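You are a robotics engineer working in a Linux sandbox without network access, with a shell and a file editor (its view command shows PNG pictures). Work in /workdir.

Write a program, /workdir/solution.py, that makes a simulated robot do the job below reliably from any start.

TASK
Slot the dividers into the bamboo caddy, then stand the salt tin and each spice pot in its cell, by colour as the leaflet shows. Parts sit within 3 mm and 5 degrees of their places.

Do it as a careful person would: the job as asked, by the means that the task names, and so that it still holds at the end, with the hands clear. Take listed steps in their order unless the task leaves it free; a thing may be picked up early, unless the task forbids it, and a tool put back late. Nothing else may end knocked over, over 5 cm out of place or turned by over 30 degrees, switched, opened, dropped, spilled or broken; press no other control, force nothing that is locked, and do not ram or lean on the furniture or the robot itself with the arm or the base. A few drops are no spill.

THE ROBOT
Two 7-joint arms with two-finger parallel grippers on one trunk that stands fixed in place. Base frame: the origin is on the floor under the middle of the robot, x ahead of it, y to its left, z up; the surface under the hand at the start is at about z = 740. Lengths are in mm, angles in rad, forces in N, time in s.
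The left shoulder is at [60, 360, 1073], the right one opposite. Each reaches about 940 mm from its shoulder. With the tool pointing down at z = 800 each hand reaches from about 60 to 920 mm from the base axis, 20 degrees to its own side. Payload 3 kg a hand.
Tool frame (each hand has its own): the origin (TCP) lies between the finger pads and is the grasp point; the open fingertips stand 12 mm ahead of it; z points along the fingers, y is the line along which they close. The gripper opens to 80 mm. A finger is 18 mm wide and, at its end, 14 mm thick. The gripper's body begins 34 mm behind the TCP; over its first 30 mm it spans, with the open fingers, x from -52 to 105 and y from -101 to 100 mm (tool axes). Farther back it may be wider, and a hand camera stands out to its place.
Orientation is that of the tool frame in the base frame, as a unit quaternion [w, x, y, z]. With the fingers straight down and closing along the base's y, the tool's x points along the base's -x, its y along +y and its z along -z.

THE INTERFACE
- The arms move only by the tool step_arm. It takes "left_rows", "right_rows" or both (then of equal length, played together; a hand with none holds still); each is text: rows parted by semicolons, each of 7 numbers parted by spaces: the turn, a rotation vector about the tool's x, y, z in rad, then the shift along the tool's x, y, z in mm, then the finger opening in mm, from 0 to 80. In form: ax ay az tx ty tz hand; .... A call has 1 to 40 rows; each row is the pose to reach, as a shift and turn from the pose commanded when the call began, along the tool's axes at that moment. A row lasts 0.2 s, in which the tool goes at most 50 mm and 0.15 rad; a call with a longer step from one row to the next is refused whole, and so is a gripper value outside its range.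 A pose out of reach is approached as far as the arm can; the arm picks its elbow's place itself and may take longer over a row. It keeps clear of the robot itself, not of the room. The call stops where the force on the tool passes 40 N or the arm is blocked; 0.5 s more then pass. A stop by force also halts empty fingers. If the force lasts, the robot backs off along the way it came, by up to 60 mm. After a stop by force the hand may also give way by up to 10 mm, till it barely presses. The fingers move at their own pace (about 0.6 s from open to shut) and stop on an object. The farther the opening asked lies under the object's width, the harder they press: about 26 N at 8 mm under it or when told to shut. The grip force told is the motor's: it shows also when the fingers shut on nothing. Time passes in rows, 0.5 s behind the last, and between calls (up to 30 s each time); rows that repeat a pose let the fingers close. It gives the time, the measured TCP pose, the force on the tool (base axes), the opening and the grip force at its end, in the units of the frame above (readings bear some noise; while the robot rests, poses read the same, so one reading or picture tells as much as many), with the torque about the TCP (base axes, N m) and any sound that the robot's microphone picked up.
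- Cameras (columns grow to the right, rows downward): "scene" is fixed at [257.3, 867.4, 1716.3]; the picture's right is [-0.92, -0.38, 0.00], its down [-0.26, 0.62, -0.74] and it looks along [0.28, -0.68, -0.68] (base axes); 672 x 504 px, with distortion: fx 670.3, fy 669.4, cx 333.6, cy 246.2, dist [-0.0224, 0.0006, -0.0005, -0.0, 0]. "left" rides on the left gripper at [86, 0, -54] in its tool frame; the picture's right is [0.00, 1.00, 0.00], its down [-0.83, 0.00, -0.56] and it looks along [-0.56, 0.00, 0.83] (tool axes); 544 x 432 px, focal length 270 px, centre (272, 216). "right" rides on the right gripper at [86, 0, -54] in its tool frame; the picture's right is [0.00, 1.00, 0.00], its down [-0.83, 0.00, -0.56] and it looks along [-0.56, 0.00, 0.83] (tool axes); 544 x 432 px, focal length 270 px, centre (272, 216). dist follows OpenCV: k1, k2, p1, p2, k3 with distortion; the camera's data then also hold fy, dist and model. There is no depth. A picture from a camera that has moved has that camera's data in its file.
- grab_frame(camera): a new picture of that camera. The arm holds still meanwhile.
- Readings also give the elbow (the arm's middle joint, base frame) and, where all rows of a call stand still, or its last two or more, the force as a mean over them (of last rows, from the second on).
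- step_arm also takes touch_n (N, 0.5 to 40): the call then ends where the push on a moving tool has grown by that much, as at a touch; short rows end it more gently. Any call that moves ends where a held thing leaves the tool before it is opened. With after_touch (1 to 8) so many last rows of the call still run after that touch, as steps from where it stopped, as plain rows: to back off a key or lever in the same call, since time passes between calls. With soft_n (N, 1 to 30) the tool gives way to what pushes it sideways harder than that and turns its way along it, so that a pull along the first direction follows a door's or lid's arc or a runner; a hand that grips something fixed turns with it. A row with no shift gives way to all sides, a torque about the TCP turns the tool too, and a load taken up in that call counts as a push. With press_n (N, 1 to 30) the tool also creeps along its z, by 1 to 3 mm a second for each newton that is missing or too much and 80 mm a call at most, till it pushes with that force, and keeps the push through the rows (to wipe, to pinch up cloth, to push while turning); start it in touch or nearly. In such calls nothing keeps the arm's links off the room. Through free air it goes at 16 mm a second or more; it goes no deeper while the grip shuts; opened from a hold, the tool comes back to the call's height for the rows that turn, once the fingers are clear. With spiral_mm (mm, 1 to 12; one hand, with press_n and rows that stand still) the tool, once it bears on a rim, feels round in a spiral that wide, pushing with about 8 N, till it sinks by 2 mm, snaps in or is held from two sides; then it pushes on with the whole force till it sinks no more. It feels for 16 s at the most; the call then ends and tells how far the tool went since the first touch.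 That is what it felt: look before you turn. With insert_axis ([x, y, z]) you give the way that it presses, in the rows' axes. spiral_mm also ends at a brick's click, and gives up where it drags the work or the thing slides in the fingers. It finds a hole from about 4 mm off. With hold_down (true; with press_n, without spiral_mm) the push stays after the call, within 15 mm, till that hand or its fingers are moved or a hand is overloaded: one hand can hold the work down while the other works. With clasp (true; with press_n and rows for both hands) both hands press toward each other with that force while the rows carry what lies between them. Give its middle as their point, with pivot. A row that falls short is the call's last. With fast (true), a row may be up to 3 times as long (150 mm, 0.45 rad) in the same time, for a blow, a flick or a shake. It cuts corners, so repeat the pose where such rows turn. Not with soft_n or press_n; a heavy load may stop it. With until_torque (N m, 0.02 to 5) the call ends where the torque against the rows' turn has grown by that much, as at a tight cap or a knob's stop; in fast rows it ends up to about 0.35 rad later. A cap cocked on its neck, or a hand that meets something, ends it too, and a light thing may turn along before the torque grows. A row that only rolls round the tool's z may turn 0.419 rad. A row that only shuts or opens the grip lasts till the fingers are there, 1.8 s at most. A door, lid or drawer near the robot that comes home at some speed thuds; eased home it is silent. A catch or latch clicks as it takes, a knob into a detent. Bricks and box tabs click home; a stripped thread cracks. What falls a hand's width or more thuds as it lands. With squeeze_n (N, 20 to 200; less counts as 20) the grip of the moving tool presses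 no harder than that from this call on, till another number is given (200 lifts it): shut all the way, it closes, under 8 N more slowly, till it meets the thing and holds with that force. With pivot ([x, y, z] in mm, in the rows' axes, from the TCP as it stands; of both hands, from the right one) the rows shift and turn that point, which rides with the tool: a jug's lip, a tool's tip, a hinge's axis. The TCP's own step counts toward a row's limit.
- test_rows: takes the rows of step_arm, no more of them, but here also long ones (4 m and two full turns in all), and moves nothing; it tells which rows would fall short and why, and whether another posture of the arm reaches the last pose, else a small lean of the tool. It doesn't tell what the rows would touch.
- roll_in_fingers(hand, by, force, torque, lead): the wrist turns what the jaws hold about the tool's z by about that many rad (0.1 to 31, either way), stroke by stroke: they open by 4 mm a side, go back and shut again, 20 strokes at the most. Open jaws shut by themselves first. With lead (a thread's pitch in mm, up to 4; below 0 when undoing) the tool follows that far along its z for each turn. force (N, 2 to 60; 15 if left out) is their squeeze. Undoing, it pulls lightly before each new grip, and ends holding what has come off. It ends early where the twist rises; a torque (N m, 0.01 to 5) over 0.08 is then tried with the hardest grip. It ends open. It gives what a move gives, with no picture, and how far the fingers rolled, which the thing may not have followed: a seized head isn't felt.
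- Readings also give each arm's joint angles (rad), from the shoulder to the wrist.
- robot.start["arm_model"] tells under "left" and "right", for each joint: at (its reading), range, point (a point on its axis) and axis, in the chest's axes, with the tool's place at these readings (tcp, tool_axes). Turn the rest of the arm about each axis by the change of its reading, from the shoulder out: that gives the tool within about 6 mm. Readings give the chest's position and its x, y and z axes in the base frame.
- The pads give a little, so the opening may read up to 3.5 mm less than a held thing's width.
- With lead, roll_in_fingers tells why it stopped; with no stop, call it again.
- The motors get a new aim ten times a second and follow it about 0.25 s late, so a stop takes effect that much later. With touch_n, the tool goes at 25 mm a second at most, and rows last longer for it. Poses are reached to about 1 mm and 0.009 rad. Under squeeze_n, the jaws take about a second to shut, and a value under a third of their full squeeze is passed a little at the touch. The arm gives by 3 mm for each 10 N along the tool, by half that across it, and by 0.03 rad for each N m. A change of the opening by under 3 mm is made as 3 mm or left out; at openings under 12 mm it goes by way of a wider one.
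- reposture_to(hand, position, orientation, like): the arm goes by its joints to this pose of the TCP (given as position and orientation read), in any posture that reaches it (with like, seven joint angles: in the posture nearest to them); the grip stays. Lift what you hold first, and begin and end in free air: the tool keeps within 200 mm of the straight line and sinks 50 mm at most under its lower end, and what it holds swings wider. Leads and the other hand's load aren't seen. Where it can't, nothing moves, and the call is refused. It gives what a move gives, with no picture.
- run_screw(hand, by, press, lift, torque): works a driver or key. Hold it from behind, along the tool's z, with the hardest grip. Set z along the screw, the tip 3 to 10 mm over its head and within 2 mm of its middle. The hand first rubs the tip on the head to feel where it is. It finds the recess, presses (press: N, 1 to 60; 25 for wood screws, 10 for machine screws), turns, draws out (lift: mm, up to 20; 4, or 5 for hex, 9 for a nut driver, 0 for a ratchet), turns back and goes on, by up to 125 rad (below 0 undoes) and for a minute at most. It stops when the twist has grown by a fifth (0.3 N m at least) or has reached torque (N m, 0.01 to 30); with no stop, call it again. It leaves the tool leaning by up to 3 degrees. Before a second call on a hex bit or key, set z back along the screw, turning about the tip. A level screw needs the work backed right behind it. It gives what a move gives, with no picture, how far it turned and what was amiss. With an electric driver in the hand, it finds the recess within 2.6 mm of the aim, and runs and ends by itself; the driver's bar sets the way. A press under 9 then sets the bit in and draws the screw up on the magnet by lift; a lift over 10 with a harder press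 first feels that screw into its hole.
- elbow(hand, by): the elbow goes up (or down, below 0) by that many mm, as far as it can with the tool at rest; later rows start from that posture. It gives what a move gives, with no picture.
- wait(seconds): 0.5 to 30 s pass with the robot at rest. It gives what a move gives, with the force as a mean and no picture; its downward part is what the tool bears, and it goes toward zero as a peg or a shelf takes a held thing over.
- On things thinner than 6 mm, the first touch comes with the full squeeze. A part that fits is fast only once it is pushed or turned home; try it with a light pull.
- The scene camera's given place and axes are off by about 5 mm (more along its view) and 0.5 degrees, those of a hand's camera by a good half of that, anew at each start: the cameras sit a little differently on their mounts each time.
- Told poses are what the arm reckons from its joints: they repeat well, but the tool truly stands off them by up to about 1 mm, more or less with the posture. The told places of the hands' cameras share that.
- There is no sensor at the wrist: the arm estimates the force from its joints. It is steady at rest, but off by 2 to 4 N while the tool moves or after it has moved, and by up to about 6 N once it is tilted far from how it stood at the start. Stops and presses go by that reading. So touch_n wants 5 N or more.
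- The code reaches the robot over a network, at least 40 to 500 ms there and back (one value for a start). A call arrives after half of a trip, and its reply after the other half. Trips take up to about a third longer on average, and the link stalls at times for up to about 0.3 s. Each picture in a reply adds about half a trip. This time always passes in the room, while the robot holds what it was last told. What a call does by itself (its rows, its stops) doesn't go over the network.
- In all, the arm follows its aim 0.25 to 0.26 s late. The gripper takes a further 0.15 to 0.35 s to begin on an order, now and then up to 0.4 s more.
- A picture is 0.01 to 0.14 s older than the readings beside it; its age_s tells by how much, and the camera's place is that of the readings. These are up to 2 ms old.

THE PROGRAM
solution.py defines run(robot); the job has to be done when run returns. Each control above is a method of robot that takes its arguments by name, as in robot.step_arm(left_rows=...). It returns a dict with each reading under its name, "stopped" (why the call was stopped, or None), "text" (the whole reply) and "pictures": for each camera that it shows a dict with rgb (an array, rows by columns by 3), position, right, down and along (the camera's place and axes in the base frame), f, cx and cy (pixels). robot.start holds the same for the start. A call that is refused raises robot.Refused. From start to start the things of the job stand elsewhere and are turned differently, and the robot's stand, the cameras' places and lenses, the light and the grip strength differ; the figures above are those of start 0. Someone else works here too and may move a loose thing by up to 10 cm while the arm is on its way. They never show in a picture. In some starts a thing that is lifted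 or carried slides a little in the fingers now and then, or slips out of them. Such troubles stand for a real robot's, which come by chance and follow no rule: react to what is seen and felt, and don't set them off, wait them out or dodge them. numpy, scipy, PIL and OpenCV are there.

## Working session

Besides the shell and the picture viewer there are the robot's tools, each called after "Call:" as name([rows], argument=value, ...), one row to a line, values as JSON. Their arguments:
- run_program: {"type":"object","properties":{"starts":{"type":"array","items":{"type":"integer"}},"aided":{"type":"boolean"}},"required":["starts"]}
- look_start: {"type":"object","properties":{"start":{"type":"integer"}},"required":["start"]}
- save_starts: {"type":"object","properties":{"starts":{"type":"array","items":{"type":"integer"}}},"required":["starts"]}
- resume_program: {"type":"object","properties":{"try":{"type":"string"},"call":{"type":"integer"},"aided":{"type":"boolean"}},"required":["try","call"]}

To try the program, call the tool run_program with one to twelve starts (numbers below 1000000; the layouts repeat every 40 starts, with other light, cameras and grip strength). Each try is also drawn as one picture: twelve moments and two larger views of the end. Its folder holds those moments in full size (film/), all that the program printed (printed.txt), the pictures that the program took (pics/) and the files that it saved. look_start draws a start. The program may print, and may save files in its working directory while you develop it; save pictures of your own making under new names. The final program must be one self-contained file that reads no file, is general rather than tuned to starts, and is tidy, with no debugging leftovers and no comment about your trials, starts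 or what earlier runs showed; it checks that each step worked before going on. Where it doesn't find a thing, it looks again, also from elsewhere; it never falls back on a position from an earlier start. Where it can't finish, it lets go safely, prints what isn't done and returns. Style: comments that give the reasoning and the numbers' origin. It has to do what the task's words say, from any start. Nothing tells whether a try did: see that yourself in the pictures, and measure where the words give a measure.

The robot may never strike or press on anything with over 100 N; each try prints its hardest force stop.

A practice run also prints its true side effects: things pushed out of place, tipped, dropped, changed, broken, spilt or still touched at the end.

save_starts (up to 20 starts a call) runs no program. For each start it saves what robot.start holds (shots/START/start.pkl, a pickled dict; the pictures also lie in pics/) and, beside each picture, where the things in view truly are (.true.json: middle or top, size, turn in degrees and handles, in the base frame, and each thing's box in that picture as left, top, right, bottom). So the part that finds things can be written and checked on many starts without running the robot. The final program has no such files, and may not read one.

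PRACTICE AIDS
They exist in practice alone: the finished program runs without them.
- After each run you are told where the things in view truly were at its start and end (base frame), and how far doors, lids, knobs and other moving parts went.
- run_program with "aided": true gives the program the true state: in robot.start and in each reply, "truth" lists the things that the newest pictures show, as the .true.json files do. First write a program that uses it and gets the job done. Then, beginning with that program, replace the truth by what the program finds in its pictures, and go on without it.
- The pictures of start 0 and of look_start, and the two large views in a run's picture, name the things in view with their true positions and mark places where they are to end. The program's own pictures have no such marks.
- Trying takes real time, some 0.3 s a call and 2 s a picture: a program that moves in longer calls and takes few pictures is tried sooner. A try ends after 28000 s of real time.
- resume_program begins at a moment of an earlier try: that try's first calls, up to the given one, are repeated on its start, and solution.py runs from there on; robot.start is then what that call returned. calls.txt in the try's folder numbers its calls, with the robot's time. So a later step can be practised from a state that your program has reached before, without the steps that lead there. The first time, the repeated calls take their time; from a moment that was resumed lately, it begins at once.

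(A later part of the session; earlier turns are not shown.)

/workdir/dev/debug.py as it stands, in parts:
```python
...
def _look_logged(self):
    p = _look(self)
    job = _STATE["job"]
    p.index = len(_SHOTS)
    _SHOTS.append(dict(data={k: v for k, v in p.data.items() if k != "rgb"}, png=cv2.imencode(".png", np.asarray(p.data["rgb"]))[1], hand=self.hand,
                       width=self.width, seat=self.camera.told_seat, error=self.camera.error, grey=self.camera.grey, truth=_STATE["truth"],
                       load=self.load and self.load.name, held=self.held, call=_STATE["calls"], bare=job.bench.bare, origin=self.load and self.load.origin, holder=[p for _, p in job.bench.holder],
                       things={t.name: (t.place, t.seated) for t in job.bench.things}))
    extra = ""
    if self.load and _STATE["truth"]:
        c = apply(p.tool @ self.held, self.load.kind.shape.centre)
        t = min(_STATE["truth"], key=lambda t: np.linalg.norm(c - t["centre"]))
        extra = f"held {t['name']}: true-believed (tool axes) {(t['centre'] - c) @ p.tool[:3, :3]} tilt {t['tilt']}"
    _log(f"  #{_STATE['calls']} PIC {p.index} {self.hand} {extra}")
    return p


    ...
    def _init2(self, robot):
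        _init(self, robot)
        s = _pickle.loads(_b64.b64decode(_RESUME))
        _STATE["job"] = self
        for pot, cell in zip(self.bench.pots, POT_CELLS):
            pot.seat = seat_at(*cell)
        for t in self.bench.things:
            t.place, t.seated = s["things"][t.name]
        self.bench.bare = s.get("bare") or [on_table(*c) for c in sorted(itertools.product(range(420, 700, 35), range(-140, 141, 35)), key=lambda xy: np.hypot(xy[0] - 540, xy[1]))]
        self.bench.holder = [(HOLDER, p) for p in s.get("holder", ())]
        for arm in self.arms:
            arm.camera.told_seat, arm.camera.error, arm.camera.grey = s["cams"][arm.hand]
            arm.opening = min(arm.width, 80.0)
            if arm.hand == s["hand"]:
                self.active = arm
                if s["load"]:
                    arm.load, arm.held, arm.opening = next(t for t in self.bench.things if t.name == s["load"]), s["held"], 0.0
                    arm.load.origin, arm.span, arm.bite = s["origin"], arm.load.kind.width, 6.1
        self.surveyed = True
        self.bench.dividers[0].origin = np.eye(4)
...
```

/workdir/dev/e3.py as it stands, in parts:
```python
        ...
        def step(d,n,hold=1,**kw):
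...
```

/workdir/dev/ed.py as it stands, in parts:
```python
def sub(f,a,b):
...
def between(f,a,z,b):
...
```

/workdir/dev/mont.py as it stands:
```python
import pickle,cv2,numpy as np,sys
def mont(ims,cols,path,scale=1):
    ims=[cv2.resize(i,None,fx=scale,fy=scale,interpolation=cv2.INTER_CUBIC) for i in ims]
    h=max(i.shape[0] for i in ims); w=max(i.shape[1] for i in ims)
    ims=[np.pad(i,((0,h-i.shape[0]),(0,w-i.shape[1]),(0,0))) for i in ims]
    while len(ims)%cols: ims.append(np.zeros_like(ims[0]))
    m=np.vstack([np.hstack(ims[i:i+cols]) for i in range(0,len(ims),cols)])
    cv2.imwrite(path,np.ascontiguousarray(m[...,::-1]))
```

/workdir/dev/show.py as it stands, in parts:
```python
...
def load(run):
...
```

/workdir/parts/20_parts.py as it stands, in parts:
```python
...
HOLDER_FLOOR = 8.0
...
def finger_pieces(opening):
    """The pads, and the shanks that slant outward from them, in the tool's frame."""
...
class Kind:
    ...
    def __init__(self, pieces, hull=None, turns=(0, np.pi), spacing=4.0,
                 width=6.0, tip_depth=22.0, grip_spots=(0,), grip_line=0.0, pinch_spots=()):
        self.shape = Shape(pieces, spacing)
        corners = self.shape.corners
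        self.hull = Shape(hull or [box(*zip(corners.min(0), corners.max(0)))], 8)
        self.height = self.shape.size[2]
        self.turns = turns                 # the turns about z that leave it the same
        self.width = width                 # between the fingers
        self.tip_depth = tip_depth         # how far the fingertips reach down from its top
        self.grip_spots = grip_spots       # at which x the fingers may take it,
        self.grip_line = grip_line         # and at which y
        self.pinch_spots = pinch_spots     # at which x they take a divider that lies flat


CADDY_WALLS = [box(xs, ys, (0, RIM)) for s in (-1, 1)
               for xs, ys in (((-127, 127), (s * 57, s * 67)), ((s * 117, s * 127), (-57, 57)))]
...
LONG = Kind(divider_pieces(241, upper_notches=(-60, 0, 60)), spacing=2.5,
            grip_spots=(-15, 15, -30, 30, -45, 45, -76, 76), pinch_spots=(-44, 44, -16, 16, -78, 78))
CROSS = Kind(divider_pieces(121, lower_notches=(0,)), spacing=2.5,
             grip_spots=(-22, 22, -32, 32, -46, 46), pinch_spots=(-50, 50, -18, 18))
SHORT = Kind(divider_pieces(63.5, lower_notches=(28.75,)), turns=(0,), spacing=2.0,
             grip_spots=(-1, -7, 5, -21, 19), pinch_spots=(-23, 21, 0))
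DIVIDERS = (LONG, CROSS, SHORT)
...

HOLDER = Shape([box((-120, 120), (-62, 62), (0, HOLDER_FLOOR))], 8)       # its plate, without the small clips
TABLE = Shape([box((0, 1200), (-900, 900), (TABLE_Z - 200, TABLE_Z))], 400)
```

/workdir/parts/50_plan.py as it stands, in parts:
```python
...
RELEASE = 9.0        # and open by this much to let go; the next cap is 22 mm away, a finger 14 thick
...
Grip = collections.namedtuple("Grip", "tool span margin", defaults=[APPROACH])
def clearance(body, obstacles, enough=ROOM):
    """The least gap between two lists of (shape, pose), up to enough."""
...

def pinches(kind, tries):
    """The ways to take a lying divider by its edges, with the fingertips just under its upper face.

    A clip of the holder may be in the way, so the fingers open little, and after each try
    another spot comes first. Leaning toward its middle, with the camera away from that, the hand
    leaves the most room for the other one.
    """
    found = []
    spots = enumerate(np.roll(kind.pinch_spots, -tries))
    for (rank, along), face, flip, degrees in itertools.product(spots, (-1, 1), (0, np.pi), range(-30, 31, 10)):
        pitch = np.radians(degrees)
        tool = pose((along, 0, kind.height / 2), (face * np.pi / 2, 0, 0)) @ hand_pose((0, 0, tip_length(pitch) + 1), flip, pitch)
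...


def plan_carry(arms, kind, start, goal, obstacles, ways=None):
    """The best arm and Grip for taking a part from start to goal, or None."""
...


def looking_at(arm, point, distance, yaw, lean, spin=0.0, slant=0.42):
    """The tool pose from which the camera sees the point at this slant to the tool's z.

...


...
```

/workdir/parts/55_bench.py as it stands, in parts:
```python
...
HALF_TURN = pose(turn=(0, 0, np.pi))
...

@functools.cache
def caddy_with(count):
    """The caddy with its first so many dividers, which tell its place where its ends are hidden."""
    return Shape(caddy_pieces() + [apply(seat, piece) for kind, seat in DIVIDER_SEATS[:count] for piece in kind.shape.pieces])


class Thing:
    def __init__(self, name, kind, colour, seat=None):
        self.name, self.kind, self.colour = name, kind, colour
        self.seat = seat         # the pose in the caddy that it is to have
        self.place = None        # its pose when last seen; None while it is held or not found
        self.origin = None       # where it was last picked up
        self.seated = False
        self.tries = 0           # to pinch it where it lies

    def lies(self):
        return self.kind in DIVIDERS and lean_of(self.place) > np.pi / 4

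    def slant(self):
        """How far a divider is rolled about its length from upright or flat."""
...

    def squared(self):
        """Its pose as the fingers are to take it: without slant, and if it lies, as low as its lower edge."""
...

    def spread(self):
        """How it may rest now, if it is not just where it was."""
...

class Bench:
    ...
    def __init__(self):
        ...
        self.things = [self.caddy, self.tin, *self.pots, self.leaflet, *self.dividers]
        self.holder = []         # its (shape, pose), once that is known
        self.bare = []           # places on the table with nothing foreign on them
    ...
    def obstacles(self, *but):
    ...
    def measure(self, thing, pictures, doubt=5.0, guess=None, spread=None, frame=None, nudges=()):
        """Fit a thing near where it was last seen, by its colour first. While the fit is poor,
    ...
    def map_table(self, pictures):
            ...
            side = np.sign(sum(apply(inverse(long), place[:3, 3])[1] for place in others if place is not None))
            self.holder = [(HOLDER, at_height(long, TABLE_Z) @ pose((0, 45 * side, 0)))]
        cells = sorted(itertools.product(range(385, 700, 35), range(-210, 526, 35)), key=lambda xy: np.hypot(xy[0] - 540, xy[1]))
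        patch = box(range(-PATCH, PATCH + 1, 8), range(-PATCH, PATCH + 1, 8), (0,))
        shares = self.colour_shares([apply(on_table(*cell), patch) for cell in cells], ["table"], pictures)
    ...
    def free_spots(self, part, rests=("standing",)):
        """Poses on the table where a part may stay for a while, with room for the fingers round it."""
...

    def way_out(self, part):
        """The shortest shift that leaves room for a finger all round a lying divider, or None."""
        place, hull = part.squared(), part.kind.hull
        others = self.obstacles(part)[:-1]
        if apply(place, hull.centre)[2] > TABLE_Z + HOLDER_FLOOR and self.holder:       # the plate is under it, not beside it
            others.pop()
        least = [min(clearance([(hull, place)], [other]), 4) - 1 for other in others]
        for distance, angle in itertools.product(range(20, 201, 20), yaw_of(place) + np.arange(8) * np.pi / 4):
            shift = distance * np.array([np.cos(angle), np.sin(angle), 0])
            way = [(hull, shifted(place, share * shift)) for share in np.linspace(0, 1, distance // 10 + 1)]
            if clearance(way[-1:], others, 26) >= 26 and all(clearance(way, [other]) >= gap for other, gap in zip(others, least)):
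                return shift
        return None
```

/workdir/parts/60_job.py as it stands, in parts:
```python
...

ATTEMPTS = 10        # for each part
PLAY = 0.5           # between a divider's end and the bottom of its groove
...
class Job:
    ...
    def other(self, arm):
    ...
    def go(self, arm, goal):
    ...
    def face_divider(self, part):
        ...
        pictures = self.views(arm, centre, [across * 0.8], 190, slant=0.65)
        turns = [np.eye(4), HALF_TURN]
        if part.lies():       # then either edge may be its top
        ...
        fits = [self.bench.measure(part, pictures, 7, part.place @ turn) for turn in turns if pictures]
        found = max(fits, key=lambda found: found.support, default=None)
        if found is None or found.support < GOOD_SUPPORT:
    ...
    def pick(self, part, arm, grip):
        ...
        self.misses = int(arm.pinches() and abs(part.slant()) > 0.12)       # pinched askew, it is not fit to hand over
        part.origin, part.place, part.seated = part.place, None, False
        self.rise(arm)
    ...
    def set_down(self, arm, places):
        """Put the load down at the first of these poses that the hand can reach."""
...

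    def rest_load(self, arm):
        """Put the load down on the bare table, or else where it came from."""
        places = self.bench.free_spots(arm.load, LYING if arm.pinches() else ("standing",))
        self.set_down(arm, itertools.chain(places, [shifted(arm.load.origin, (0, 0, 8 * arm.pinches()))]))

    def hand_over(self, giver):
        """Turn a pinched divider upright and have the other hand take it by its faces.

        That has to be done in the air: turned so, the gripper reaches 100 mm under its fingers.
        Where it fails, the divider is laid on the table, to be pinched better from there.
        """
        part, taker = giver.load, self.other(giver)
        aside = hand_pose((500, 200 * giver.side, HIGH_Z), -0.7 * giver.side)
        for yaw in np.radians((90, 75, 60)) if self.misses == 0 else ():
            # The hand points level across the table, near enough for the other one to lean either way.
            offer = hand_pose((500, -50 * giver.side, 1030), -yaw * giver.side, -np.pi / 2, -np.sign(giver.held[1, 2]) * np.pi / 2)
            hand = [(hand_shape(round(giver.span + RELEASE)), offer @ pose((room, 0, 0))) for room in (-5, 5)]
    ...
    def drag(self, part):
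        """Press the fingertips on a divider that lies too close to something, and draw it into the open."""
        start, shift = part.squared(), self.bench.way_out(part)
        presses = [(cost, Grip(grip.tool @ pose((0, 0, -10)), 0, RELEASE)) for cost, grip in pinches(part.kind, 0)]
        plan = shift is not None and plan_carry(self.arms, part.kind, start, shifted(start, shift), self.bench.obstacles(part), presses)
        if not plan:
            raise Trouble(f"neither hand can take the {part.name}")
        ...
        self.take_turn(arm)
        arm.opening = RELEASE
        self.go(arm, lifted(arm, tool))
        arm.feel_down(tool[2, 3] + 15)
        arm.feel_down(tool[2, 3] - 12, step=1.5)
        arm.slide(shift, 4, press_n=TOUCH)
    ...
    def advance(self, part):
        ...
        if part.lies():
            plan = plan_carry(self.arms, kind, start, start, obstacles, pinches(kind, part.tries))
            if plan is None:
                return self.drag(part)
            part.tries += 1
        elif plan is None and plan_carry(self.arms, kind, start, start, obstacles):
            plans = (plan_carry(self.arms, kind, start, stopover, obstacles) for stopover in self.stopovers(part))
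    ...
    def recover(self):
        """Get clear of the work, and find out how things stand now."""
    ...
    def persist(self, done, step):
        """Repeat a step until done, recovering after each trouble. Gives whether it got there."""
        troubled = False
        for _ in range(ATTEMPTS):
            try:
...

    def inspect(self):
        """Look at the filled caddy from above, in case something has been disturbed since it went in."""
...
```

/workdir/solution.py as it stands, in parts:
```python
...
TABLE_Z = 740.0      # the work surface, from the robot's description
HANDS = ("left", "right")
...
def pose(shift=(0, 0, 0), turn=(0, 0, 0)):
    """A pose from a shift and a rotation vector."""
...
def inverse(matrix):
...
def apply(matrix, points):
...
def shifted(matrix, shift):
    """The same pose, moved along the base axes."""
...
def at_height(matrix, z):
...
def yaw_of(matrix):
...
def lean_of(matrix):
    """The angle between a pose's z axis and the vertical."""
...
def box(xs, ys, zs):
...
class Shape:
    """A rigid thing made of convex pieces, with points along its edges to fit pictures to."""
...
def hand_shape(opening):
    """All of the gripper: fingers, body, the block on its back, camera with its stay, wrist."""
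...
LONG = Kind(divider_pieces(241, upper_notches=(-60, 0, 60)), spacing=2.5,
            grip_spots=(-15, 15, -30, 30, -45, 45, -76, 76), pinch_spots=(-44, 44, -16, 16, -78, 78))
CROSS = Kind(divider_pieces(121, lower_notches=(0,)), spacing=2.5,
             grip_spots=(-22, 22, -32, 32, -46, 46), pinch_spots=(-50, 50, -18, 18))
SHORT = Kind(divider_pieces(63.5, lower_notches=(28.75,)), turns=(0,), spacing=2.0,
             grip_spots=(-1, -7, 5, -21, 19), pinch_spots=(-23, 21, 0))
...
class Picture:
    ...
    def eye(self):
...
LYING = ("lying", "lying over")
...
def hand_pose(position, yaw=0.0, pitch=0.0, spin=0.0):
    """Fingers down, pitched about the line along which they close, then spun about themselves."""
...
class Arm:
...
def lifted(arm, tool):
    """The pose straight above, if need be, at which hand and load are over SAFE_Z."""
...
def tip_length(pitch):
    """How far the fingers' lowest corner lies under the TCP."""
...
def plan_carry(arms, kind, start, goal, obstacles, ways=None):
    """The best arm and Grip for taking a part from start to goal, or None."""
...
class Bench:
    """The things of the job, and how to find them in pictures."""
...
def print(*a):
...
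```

```bash
cd /workdir; cat dev/t16.py | head -30; cat dev/ed.py; cat dev/vis.py | head -20
```

```text
exec(open('/workdir/solution.py').read())
import pickle,time
np.set_printoptions(precision=1,suppress=True)
st=pickle.load(open('/workdir/shots/1/start.pkl','rb'))
class R: start=st
arms=[Arm(R,h) for h in HANDS]
giver,taker=arms
for x,y,z,yaw in itertools.product((460,520),(-100,-40),(985,1030),(90,105)):
  line=[]
  for name,kind in dict(cross=CROSS,short=SHORT).items():
    out=[]
    for cost,g in pinches(kind,0):
        held=inverse(g.tool)
        if held[2,1]<0 or g.tool[0,0]*g.tool[0,3]<=0: continue
        pitch=np.degrees(np.arcsin(g.tool[0,2]))*-np.sign(g.tool[0,3])
        if round(pitch) not in (0,20): continue
        offer = hand_pose((x, y * giver.side, z), -giver.side * np.radians(yaw), -np.pi / 2, -np.sign(held[1, 2]) * np.pi / 2)
        hand = [(hand_shape(49), offer @ pose((room, 0, 0))) for room in (-5, 5)]
        pl=offer@held
        plan=plan_carry([taker],kind,pl,pl,hand)
        out.append('%.0f/%.0f'%(np.degrees(np.arcsin(plan[1].tool[0,2])),clearance([(hand_shape(30),pl@plan[1].tool)],[(hand_shape(49),offer)],50)) if plan else '-')
    line.append(' '.join(out))
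  print(x,y,z,yaw,' | '.join(line))
def sub(f,a,b):
    f='/workdir/parts/'+f if '/' not in f else f
    s=open(f).read(); assert s.count(a)==1,(f,s.count(a),a); open(f,'w').write(s.replace(a,b))
def between(f,a,z,b):
    f='/workdir/parts/'+f if '/' not in f else f
    s=open(f).read(); i=s.index(a); j=s.index(z,i+1) if z else len(s); open(f,'w').write(s[:i]+b+s[j:])
import sys,pickle; sys.path.insert(0,'/workdir/dev')
from mont import mont
import glob
exec(''.join(open(f).read() for f in sorted(glob.glob('/workdir/parts/[1-3]*.py'))))
np.set_printoptions(precision=2,suppress=True,linewidth=200)
def cams_from(st):
    out={}
    for h in HANDS:
        q=st[h+'_orientation']; T=pose(st[h+'_position']); T[:3,:3]=Rotation.from_quat(list(q[1:])+[q[0]]).as_matrix()
        out[h]=Camera(inverse(T)@told_pose(st['pictures'][h]))
    return out
def draw(pic,items,k=2,others=None,crop=None,gain=1,flip=True):
    im=cv2.resize(np.uint8(np.clip(pic.rgb*gain,0,255)),None,fx=k,fy=k,interpolation=cv2.INTER_CUBIC)
    for i,(sh,pl) in enumerate(items):
        P,px,n,o=pic.edges(sh,pl,[x for j,x in enumerate(items) if j!=i] if others is None else others)
        for u,oo in zip(px,o):
            v=np.round((u+.5)*k-.5).astype(int); im[max(v[1]-(k>2),0):v[1]+1,max(v[0]-(k>2),0):v[0]+1]=(0,255,0) if oo else (255,0,255)
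    if flip and pic.camera.told_seat is not None: im=im[::-1,::-1]
    if crop: im=im[crop[1]*k:(crop[1]+crop[3])*k,crop[0]*k:(crop[0]+crop[2])*k]
    return np.ascontiguousarray(im)
```

```bash
cd /workdir; ./build.sh final; cat > dev/t22.py <<'E'
exec(open('/workdir/solution.py').read())
import pickle,time
st=pickle.load(open('/workdir/shots/1/start.pkl','rb'))
class R: start=st
giver,taker=[Arm(R,h) for h in HANDS]
for name,kind,spots in (('long',LONG,(16,30,44,60,78,100)),('cross',CROSS,(0,18,30,40,50)),('short',SHORT,(0,10,22))):
  for a in spots:
   for along in ((a,-a) if kind is SHORT and a else (a,)):
    for face in (-1,1):
     for flip in (0,np.pi):
        out=[]
        for deg in range(-30,31,10):
            pitch=np.radians(deg)
            tool = pose((along, 0, kind.height / 2), (face * np.pi / 2, 0, 0)) @ hand_pose((0, 0, tip_length(pitch) + 1), flip, pitch)
            if tool[2,1]*giver.side>0: continue
            held=inverse(tool); s=''
            for yaw in (90,75,60):
                offer = hand_pose((500, -50, 1030), -np.radians(yaw), -np.pi / 2, np.pi / 2)
                hand = [(hand_shape(49), offer @ pose((room, 0, 0))) for room in (-5, 5)]
                pl=offer@held
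                assert pl[2,2]>0.99
                s+='y' if plan_carry([taker],kind,pl,pl,hand) else '-'
            out.append(s+('*' if tool[0,2]*along>0.1 else ' '))
        if out: print(name,along,'cam to middle' if tool[0,0]*along<0 else 'cam away     ',*out)
E
time python dev/t22.py
```

```text
1805 lines
long 16 cam to middle yyy* yyy* yyy* yyy  yyy  yyy  yyy 
long 16 cam away      yyy  yyy  yyy  yyy  yyy* yyy* yyy*
long 30 cam to middle yyy* yyy* yyy* yyy  yyy  yyy  yyy 
long 30 cam away      yyy  yyy  yyy  yyy  yyy* yyy* yyy*
long 44 cam to middle yyy* yyy* yyy* yyy  yyy  yyy  yyy 
long 44 cam away      yyy  yyy  yyy  yyy  yyy* yyy* yyy*
long 60 cam to middle ---* ---* yyy* yyy  yyy  yyy  yyy 
long 60 cam away      yyy  yyy  yyy  yyy  yyy* yyy* yyy*
long 78 cam to middle yyy* yyy* yyy* yyy  yyy  yyy  yyy 
long 78 cam away      yyy  yyy  yyy  yyy  yyy* yyy* yyy*
long 100 cam to middle yyy* yyy* yyy* yyy  yyy  yyy  yyy 
long 100 cam away      yyy  yyy  yyy  yyy  yyy* yyy* yyy*
cross 0 cam away      yyy  yyy  yyy  yyy  yyy  yyy  yyy 
cross 0 cam away      yyy  yyy  yyy  yyy  yyy  yyy  yyy 
cross 18 cam to middle yyy* yyy* yyy* yyy  yyy  yyy  yyy 
cross 18 cam away      yyy  yyy  yyy  yyy  yyy* yyy* yyy*
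cross 30 cam to middle ---* ---* yyy* yyy  yyy  yyy  yyy 
cross 30 cam away      yyy  yyy  yyy  yyy  yyy* ---* ---*
cross 40 cam to middle ---* ---* yyy* yyy  yyy  yyy  yyy 
cross 40 cam away      yyy  yyy  yyy  yyy  yyy* yyy* ---*
cross 50 cam to middle ---* ---* yyy* yyy  yyy  yyy  yyy 
cross 50 cam away      yyy  yyy  yyy  yyy  yyy* yyy* ---*
short 0 cam away      ---  ---  ---  ---  ---  ---  --- 
short 0 cam away      ---  ---  ---  ---  ---  ---  --- 
short 10 cam to middle ---* ---* ---* ---  yyy  yyy  yyy 
short 10 cam away      yyy  yyy  yyy  ---  ---* ---* ---*
short -10 cam away      yyy  yyy  ---  ---  ---* ---* ---*
short -10 cam to middle ---* ---* ---* ---  ---  yyy  yyy 
short 22 cam to middle ---* ---* ---* yyy  yyy  yyy  yyy 
short 22 cam away      yyy  yyy  yyy  yy-  ---* ---* ---*
short -22 cam away      yyy  yyy  yyy  yy-  ---* ---* ---*
short -22 cam to middle ---* ---* ---* yyy  yyy  yyy  yyy 
real	0m34.226s
user	0m34.375s
sys	0m0.028s
```

```bash
cd /workdir; cp -r parts dev/parts_028; cat > /tmp/e.py <<'E'
exec(open('/workdir/dev/ed.py').read())
# parts
sub('20_parts.py','''@functools.cache
def hand_shape(opening):''','''@functools.cache
def pads_shape(opening):
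    return Shape(finger_pieces(opening)[::2], 8)


@functools.cache
def hand_shape(opening):''')
sub('20_parts.py','grip_line=0.0, pinch_spots=()):','grip_line=0.0, pinch_spots=(), clips=0.0):')
sub('20_parts.py','''        self.pinch_spots = pinch_spots     # at which x they take a divider that lies flat
''','''        self.pinch_spots = pinch_spots     # at which x they take a divider that lies flat
        # The two pairs of clips in which a divider stands on the holder, at this x and its opposite.
        self.clips = Shape([box((x - 6, x + 6), (-7.5, 7.5), (0, 10)) for x in (-clips, clips)], 8)
''')
sub('20_parts.py','pinch_spots=(-44, 44, -16, 16, -78, 78))','pinch_spots=(44, 30, 16, 74, 106), clips=89)')
sub('20_parts.py','pinch_spots=(-50, 50, -18, 18))','pinch_spots=(50, 18, 0, 30, 56), clips=39.5)')
sub('20_parts.py','pinch_spots=(-23, 21, 0))','pinch_spots=(-22, 22, 0), clips=17.5)')
sub('20_parts.py',"       # its plate, without the small clips","       # its plate")
# plan
between('50_plan.py','def pinches(kind, tries):','def plan_carry','''@functools.cache
def pinches(kind):
    """The ways to take a lying divider by its edges, with the fingertips just under its upper face.

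    The fingers open little, to fit between the holder's clips. Leaning toward the divider's
    middle, the hand leaves the most room for the other one. The short one fits in end to end too.
    """
    spots = [(along, kind.height / 2, 0, kind.height) for along in kind.pinch_spots]
    spots += [(0, kind.height * 0.75, np.pi / 2, kind.shape.size[0])] * (kind is SHORT)
    found = []
    for (rank, (x, z, yaw, span)), face, flip, degrees in itertools.product(enumerate(spots), (-1, 1), (0, np.pi), range(-30, 31, 10)):
        pitch = np.radians(degrees)
        tool = pose((x, 0, z), (face * np.pi / 2, 0, 0)) @ hand_pose((0, 0, tip_length(pitch) + 1), yaw + flip, pitch)
        found.append((3 * rank + 8 * (tool[0, 2] * x > 0.1) + abs(degrees / 10) ** 1.4, Grip(tool, span, RELEASE)))
    return sorted(found, key=lambda pair: pair[0])


''')
sub('50_plan.py','''def looking_at(''','''def can_offer(arm, tool):
    """Whether an arm can hold a divider out upright in this pinch. Its hand then points at the other
    arm, and the last joint has the range for that only with the camera toward the trunk."""
    return tool[2, 1] * arm.side < -0.5


def plan_pinch(arms, kind, place, obstacles):
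    """An arm and Grip for a lying divider, or None. If possible it is one for holding it out."""
    arms = sorted(arms, key=lambda arm: np.linalg.norm(place[:3, 3] - arm.shoulder))
    plans = (plan_carry([arm], kind, place, place, obstacles, [way for way in pinches(kind) if can_offer(arm, way[1].tool) == handy])
             for handy, arm in itertools.product((True, False), arms))
    return next(filter(None, plans), None)


def looking_at(''')
# bench
sub('55_bench.py',"        self.tries = 0           # to pinch it where it lies\n","        self.tried = []          # the pads' (shape, pose) wherever they have failed to pinch it\n")
between('55_bench.py','    def squared(self):','    def spread(self):','''    def squared(self, floored=False):
        """Its pose as the fingers are to take it: without slant, and if it lies, as low as
        its lower edge, or floored, flat on the table."""
        centre = pose(self.kind.shape.centre)
        place = self.place @ centre @ pose(turn=(-self.slant(), 0, 0))
        if self.lies():
            z = TABLE_Z if floored else place[2, 3] - self.kind.height / 2 * abs(np.sin(self.slant()))
            place = at_height(place, max(z, TABLE_Z + self.kind.width / 2))
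        return place @ inverse(centre)

''')
sub('55_bench.py',"        self.holder = []         # its (shape, pose), once that is known","        self.holder = []         # the (shape, pose) of its plate and clips, once those are known")
sub('55_bench.py','''            self.holder = [(HOLDER, at_height(long, TABLE_Z) @ pose((0, 45 * side, 0)))]
''','''            self.holder = [(HOLDER, at_height(long, TABLE_Z) @ pose((0, 45 * side, 0)))]
        self.holder += [(divider.kind.clips, divider.place) for divider in self.dividers if divider.place is not None]
''')
between('55_bench.py','    def way_out(self, part):',None,'''    def way_out(self, part):
        """The shortest shift that gives a divider on the table room for a finger all round, or None.
        One that lies on the holder has none: caught on the clips, it would take the holder along."""
        place, hull = part.squared(), part.kind.hull
        others = self.obstacles(part)[:-1]
        if apply(part.place, hull.centre)[2] > TABLE_Z + HOLDER_FLOOR or clearance([(hull, place)], others, 22) >= 22:
            return None
        least = [min(clearance([(hull, place)], [other]), 4) - 1 for other in others]
        for distance, angle in itertools.product(range(20, 101, 20), yaw_of(place) + np.arange(8) * np.pi / 4):
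            shift = distance * np.array([np.cos(angle), np.sin(angle), 0])
            way = [(hull, shifted(place, share * shift)) for share in np.linspace(0, 1, distance // 10 + 1)]
            if clearance(way[-1:], others, 26) >= 26 and all(clearance(way, [other]) >= gap for other, gap in zip(others, least)):
                return shift
        return None
''')
# job
sub('60_job.py','ATTEMPTS = 10        # for each part','ATTEMPTS = 10        # for each part,\nSTEPS = 24           # and so many steps in all; taking it and putting it in are two')
between('60_job.py','        turns = [np.eye(4), HALF_TURN]','        found = max(fits','''        guesses, turns = [part.place], [np.eye(4), HALF_TURN]
        if part.lies():       # then either edge may be its top, and a slant seen from afar may be none
            guesses += [part.squared(floored=True)]
            turns += [turn @ pose((0, 0, part.kind.height), (np.pi, 0, 0)) for turn in turns]
        fits = [self.bench.measure(part, pictures, 7, guess @ turn) for guess in guesses for turn in turns if pictures]
''')
sub('60_job.py',"part.origin, part.place, part.seated = part.place, None, False","part.origin, part.place, part.seated, part.tried = part.place, None, False, []")
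between('60_job.py','    def rest_load(self, arm):','    def hand_over','''    def rest_load(self, arm):
        """Put the load down on the bare table, or else where it came from. A pinched divider
        is laid so that the next pinch can hold it out."""
        part, bench = arm.load, self.bench

        def handy(place):
            plan = plan_pinch(self.arms, part.kind, place, bench.obstacles())
            return plan and can_offer(plan[0], plan[1].tool)

        places = filter(handy, bench.free_spots(part, LYING)) if arm.pinches() else bench.free_spots(part)
        self.set_down(arm, itertools.chain(places, [shifted(part.origin, (0, 0, HOLDER_FLOOR * arm.pinches()))]))

''')
sub('60_job.py',"        for yaw in np.radians((90, 75, 60)) if self.misses == 0 else ():","        for yaw in np.radians((90, 75, 60)) if self.misses == 0 and can_offer(giver, inverse(giver.held)) else ():")
sub('60_job.py',"-np.pi / 2, -np.sign(giver.held[1, 2]) * np.pi / 2)","-np.pi / 2, giver.side * np.pi / 2)")
sub('60_job.py','''        """Press the fingertips on a divider that lies too close to something, and draw it into the open."""
        start, shift = part.squared(), self.bench.way_out(part)
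        presses = [(cost, Grip(grip.tool @ pose((0, 0, -10)), 0, RELEASE)) for cost, grip in pinches(part.kind, 0)]
''','''        """Press the fingertips on a divider that lies too close to something, and draw it into the open."""
        start, shift, part.tried = part.squared(), self.bench.way_out(part), []
        presses = [(abs(grip.tool[0, 3]) + cost, Grip(grip.tool @ pose((0, 0, -10)), 0, RELEASE)) for cost, grip in pinches(part.kind)]
        presses.sort(key=lambda pair: pair[0])       # pressed near its middle, it does not swing round
''')
sub('60_job.py','''            plan = plan_carry(self.arms, kind, start, start, obstacles, pinches(kind, part.tries))
            if plan is None:
                return self.drag(part)
            part.tries += 1
''','''            plan = plan_pinch(self.arms, kind, start, obstacles + part.tried)
            if plan is None:
                return self.drag(part)
            part.tried.append((pads_shape(round(plan[1].span + RELEASE)), start @ plan[1].tool))
''')
between('60_job.py','        troubled = False\n','    def inspect','''        steps = 0
        for attempt in range(ATTEMPTS):
            try:
                if attempt:
                    self.recover()
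                while steps < STEPS and not done():
                    steps += 1
                    step()
                break
            except Trouble as trouble:
                print(f"Trouble: {trouble}.")
        return done()

''')
E
python /tmp/e.py
python - <<'E'
import re
s=open('/workdir/dev/debug.py').read()
s=s.replace('holder=[p for _, p in job.bench.holder]','holder=[p for _, p in job.bench.holder]').replace('self.bench.holder = [(HOLDER, p) for p in s.get("holder", ())]','self.bench.holder = list(zip((HOLDER, LONG.clips, CROSS.clips, CROSS.clips, SHORT.clips), s.get("holder", ())))')
open('/workdir/dev/debug.py','w').write(s)
E
./build.sh; cat dev/x3.py >> solution.py; python -c "
exec(open('/workdir/solution.py').read().split('# ---------------- development')[0]); print(len(pinches(SHORT)))"
```

```text
2013 lines
112
```

```bash
cd /workdir; cat > dev/t23.py <<'E'
exec(open('/workdir/solution.py').read().split('# ---------------- development')[0])
import pickle,time,glob
np.set_printoptions(precision=0,suppress=True)
st=pickle.load(open('/workdir/shots/1/start.pkl','rb'))
class R: start=st
arms=[Arm(R,h) for h in HANDS]
for r in sorted(glob.glob('runs/02[68]_*'))+['runs/025_start19','runs/022_start14']:
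    S=pickle.load(open(r+'/shots.pkl','rb')); seen=set()
    for i,s in enumerate(S):
        b=Bench()
        if i<11: continue
        for t in b.things: t.place,t.seated=s['things'][t.name]
        long,*others=(S[10]['things'][d.name][0] for d in b.dividers)
        side = np.sign(sum(apply(inverse(long), place[:3, 3])[1] for place in others if place is not None))
        b.holder=[(HOLDER, at_height(long, TABLE_Z) @ pose((0, 45 * side, 0)))]+[(d.kind.clips,S[10]['things'][d.name][0]) for d in b.dividers]
        for d in b.dividers:
            if d.place is not None and d.lies() and d.name not in seen:
                seen.add(d.name); t0=time.time(); out=[]
                for k in range(5):
                    plan=plan_pinch(arms,d.kind,d.squared(),b.obstacles(d)+d.tried)
                    if not plan: out.append(f'drag {b.way_out(d)}'); break
                    g=plan[1]; out.append(f"{plan[0].hand[0]}{'+' if can_offer(plan[0],g.tool) else '-'}{g.tool[0,3]:.0f}/{g.span:.0f}")
                    d.tried.append((pads_shape(round(g.span+RELEASE)),d.squared()@g.tool))
                print(r[5:],i,d.name,apply(d.place,d.kind.shape.centre),round(np.degrees(lean_of(d.place))),*out,f'{time.time()-t0:.1f}s')
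E
python dev/t23.py
```

```text
026_start1 14 long divider [642. 419. 757.] 112 l+30/40 drag None 0.3s
026_start1 42 left cross divider [546. 371. 768.] 73 l-18/40 drag None 0.2s
026_start1 89 right cross divider [539. 395. 761.] 88 l+50/40 l+-50/40 l+-18/40 l+18/40 drag None 0.5s
026_start1 108 short divider [668. 462. 748.] 91 l+-22/40 l+22/40 drag [ 3. 60.  0.] 0.2s
026_start19 14 long divider [671. 327. 760.] 91 l+-44/40 drag None 0.3s
026_start3 14 long divider [637. 451. 744.] 93 l+44/40 l+74/40 l+106/40 drag [27. 29.  0.] 0.6s
026_start32 14 long divider [781. 385. 744.] 93 l+-44/40 l+44/40 l+-16/40 l+16/40 l+-74/40 0.4s
028_start19 36 left cross divider [633. 306. 760.] 92 l--50/40 l--18/40 drag None 0.2s
028_start21 14 long divider [701. 399. 757.] 91 l+44/40 l+-44/40 l+-16/40 l+16/40 l+74/40 0.3s
028_start22 14 long divider [665. 330. 757.] 69 l+-30/40 drag None 0.3s
028_start3 14 long divider [647. 531. 743.] 91 l--44/40 l-44/40 l--16/40 l-16/40 l--74/40 0.4s
028_start32 14 long divider [775. 348. 754.] 93 l+44/40 l+16/40 l+-30/40 l+74/40 l+106/40 0.4s
028_start32 37 left cross divider [721. 175. 743.] 91 l+0/40 drag None 0.5s
028_start32 60 right cross divider [678. 263. 757.] 111 l+-50/40 l+50/40 l+18/40 l+-30/40 drag None 0.6s
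028_start32 113 short divider [854. 289. 751.] 92 drag None 0.1s
028_start9 14 long divider [651. 321. 761.] 55 l+30/40 drag None 0.4s
025_start19 36 right cross divider [602. 294. 760.] 91 l+-50/40 l+18/40 l+50/40 l+-18/40 drag None 0.6sTraceback (most recent call last):
    m, n = a.shape[-2:]
    ^^^^
ValueError: not enough values to unpack (expected 2, got 0)

During handling of the above exception, another exception occurred:

Traceback (most recent call last):
  File "/workdir/dev/t23.py", line 20, in <module>
    plan=plan_pinch(arms,d.kind,d.squared(),b.obstacles(d)+d.tried)
  File "<string>", line 986, in plan_pinch
  File "<string>", line 984, in <genexpr>
  File "<string>", line 967, in plan_carry
  File "<string>", line 912, in best_tool
  File "<string>", line 855, in clearance
  File "<string>", line 33, in inverse
numpy.linalg.LinAlgError: 0-dimensional array given. Array must be at least two-dimensional
```

```bash
cd /workdir; cat > /tmp/e.py <<'E'
exec(open('/workdir/dev/ed.py').read())
between('55_bench.py','    def way_out(self, part):',None,'''    def ways_out(self, part):
        """The shifts by which a lying divider can slide without meeting anything, shortest first."""
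        place, hull = part.squared(), part.kind.hull
        over_plate = apply(part.place, hull.centre)[2] - TABLE_Z - HOLDER_FLOOR
        if over_plate > part.kind.width:       # it rests on the clips, and would take the holder along
            return
        others = [other for other in self.obstacles(part)[:-1] if over_plate < 0 or other[0] is not HOLDER]
        least = [min(clearance([(hull, place)], [other]), 4) - 1 for other in others]
        for distance, angle in itertools.product(range(20, 81, 20), yaw_of(place) + np.arange(8) * np.pi / 4):
            shift = distance * np.array([np.cos(angle), np.sin(angle), 0])
            way = [(hull, shifted(place, share * shift)) for share in np.linspace(0, 1, distance // 10 + 1)]
            if all(clearance(way, [other]) >= gap for other, gap in zip(others, least)):
                yield shift
''')
sub('55_bench.py',"failed to pinch it\n","failed to pinch it\n        self.drags = 0           # how often it has been dragged\n")
between('60_job.py','        start, shift, part.tried = part.squared()','        presses = [','''        start, obstacles, part.tried = part.squared(), self.bench.obstacles(part), []
        shifts = self.bench.ways_out(part) if part.drags < 3 else ()       # after that it must be caught on something
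        shift = next((shift for shift in shifts if all(plan_pinch(self.arms, part.kind, shifted(start, share * shift), obstacles)
                                                       for share in (0.8, 1))), None)
''')
sub('60_job.py',"shifted(start, shift), self.bench.obstacles(part), presses)","shifted(start, shift), obstacles, presses)")
sub('60_job.py',"        arm.opening = RELEASE\n        self.go(arm, lifted(arm, tool))\n","        arm.opening = RELEASE\n        self.go(arm, lifted(arm, tool))\n        part.drags += 1\n")
E
python /tmp/e.py; ./build.sh; cat dev/x3.py >> solution.py
sed -i "s/+\['runs\/025_start19','runs\/022_start14'\]/+['runs\/025_start19']/; s/drag {b.way_out(d)}/drag {next((s for s in b.ways_out(d) if all(plan_pinch(arms,d.kind,shifted(d.squared(),k*s),b.obstacles(d)) for k in (.8,1))),None)}/" dev/t23.py; python dev/t23.py
```

```text
2017 lines
026_start1 14 long divider [642. 419. 757.] 112 l+30/40 drag None 0.2s
026_start1 42 left cross divider [546. 371. 768.] 73 l-18/40 drag None 0.2s
026_start1 89 right cross divider [539. 395. 761.] 88 l+50/40 l+-50/40 l+-18/40 l+18/40 drag None 0.4s
026_start1 108 short divider [668. 462. 748.] 91 l+-22/40 l+22/40 drag [ 1. 20.  0.] 0.2s
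026_start19 14 long divider [671. 327. 760.] 91 l+-44/40 drag None 0.3s
026_start3 14 long divider [637. 451. 744.] 93 l+44/40 l+74/40 l+106/40 drag [20.  1.  0.] 0.7s
026_start32 14 long divider [781. 385. 744.] 93 l+-44/40 l+44/40 l+-16/40 l+16/40 l+-74/40 0.3s
028_start19 36 left cross divider [633. 306. 760.] 92 l--50/40 l--18/40 drag None 0.2s
028_start21 14 long divider [701. 399. 757.] 91 l+44/40 l+-44/40 l+-16/40 l+16/40 l+74/40 0.2s
028_start22 14 long divider [665. 330. 757.] 69 l+-30/40 drag None 0.3s
028_start3 14 long divider [647. 531. 743.] 91 l--44/40 l-44/40 l--16/40 l-16/40 l--74/40 0.3s
028_start32 14 long divider [775. 348. 754.] 93 l+44/40 l+16/40 l+-30/40 l+74/40 l+106/40 0.3s
028_start32 37 left cross divider [721. 175. 743.] 91 l+0/40 drag [-20.   1.   0.] 0.4s
028_start32 60 right cross divider [678. 263. 757.] 111 l+-50/40 l+50/40 l+18/40 l+-30/40 drag None 0.5s
028_start32 113 short divider [854. 289. 751.] 92 drag [20. -1.  0.] 0.1s
028_start9 14 long divider [651. 321. 761.] 55 l+30/40 drag None 0.3s
025_start19 36 right cross divider [602. 294. 760.] 91 l+-50/40 l+18/40 l+50/40 l+-18/40 drag None 0.5s
```

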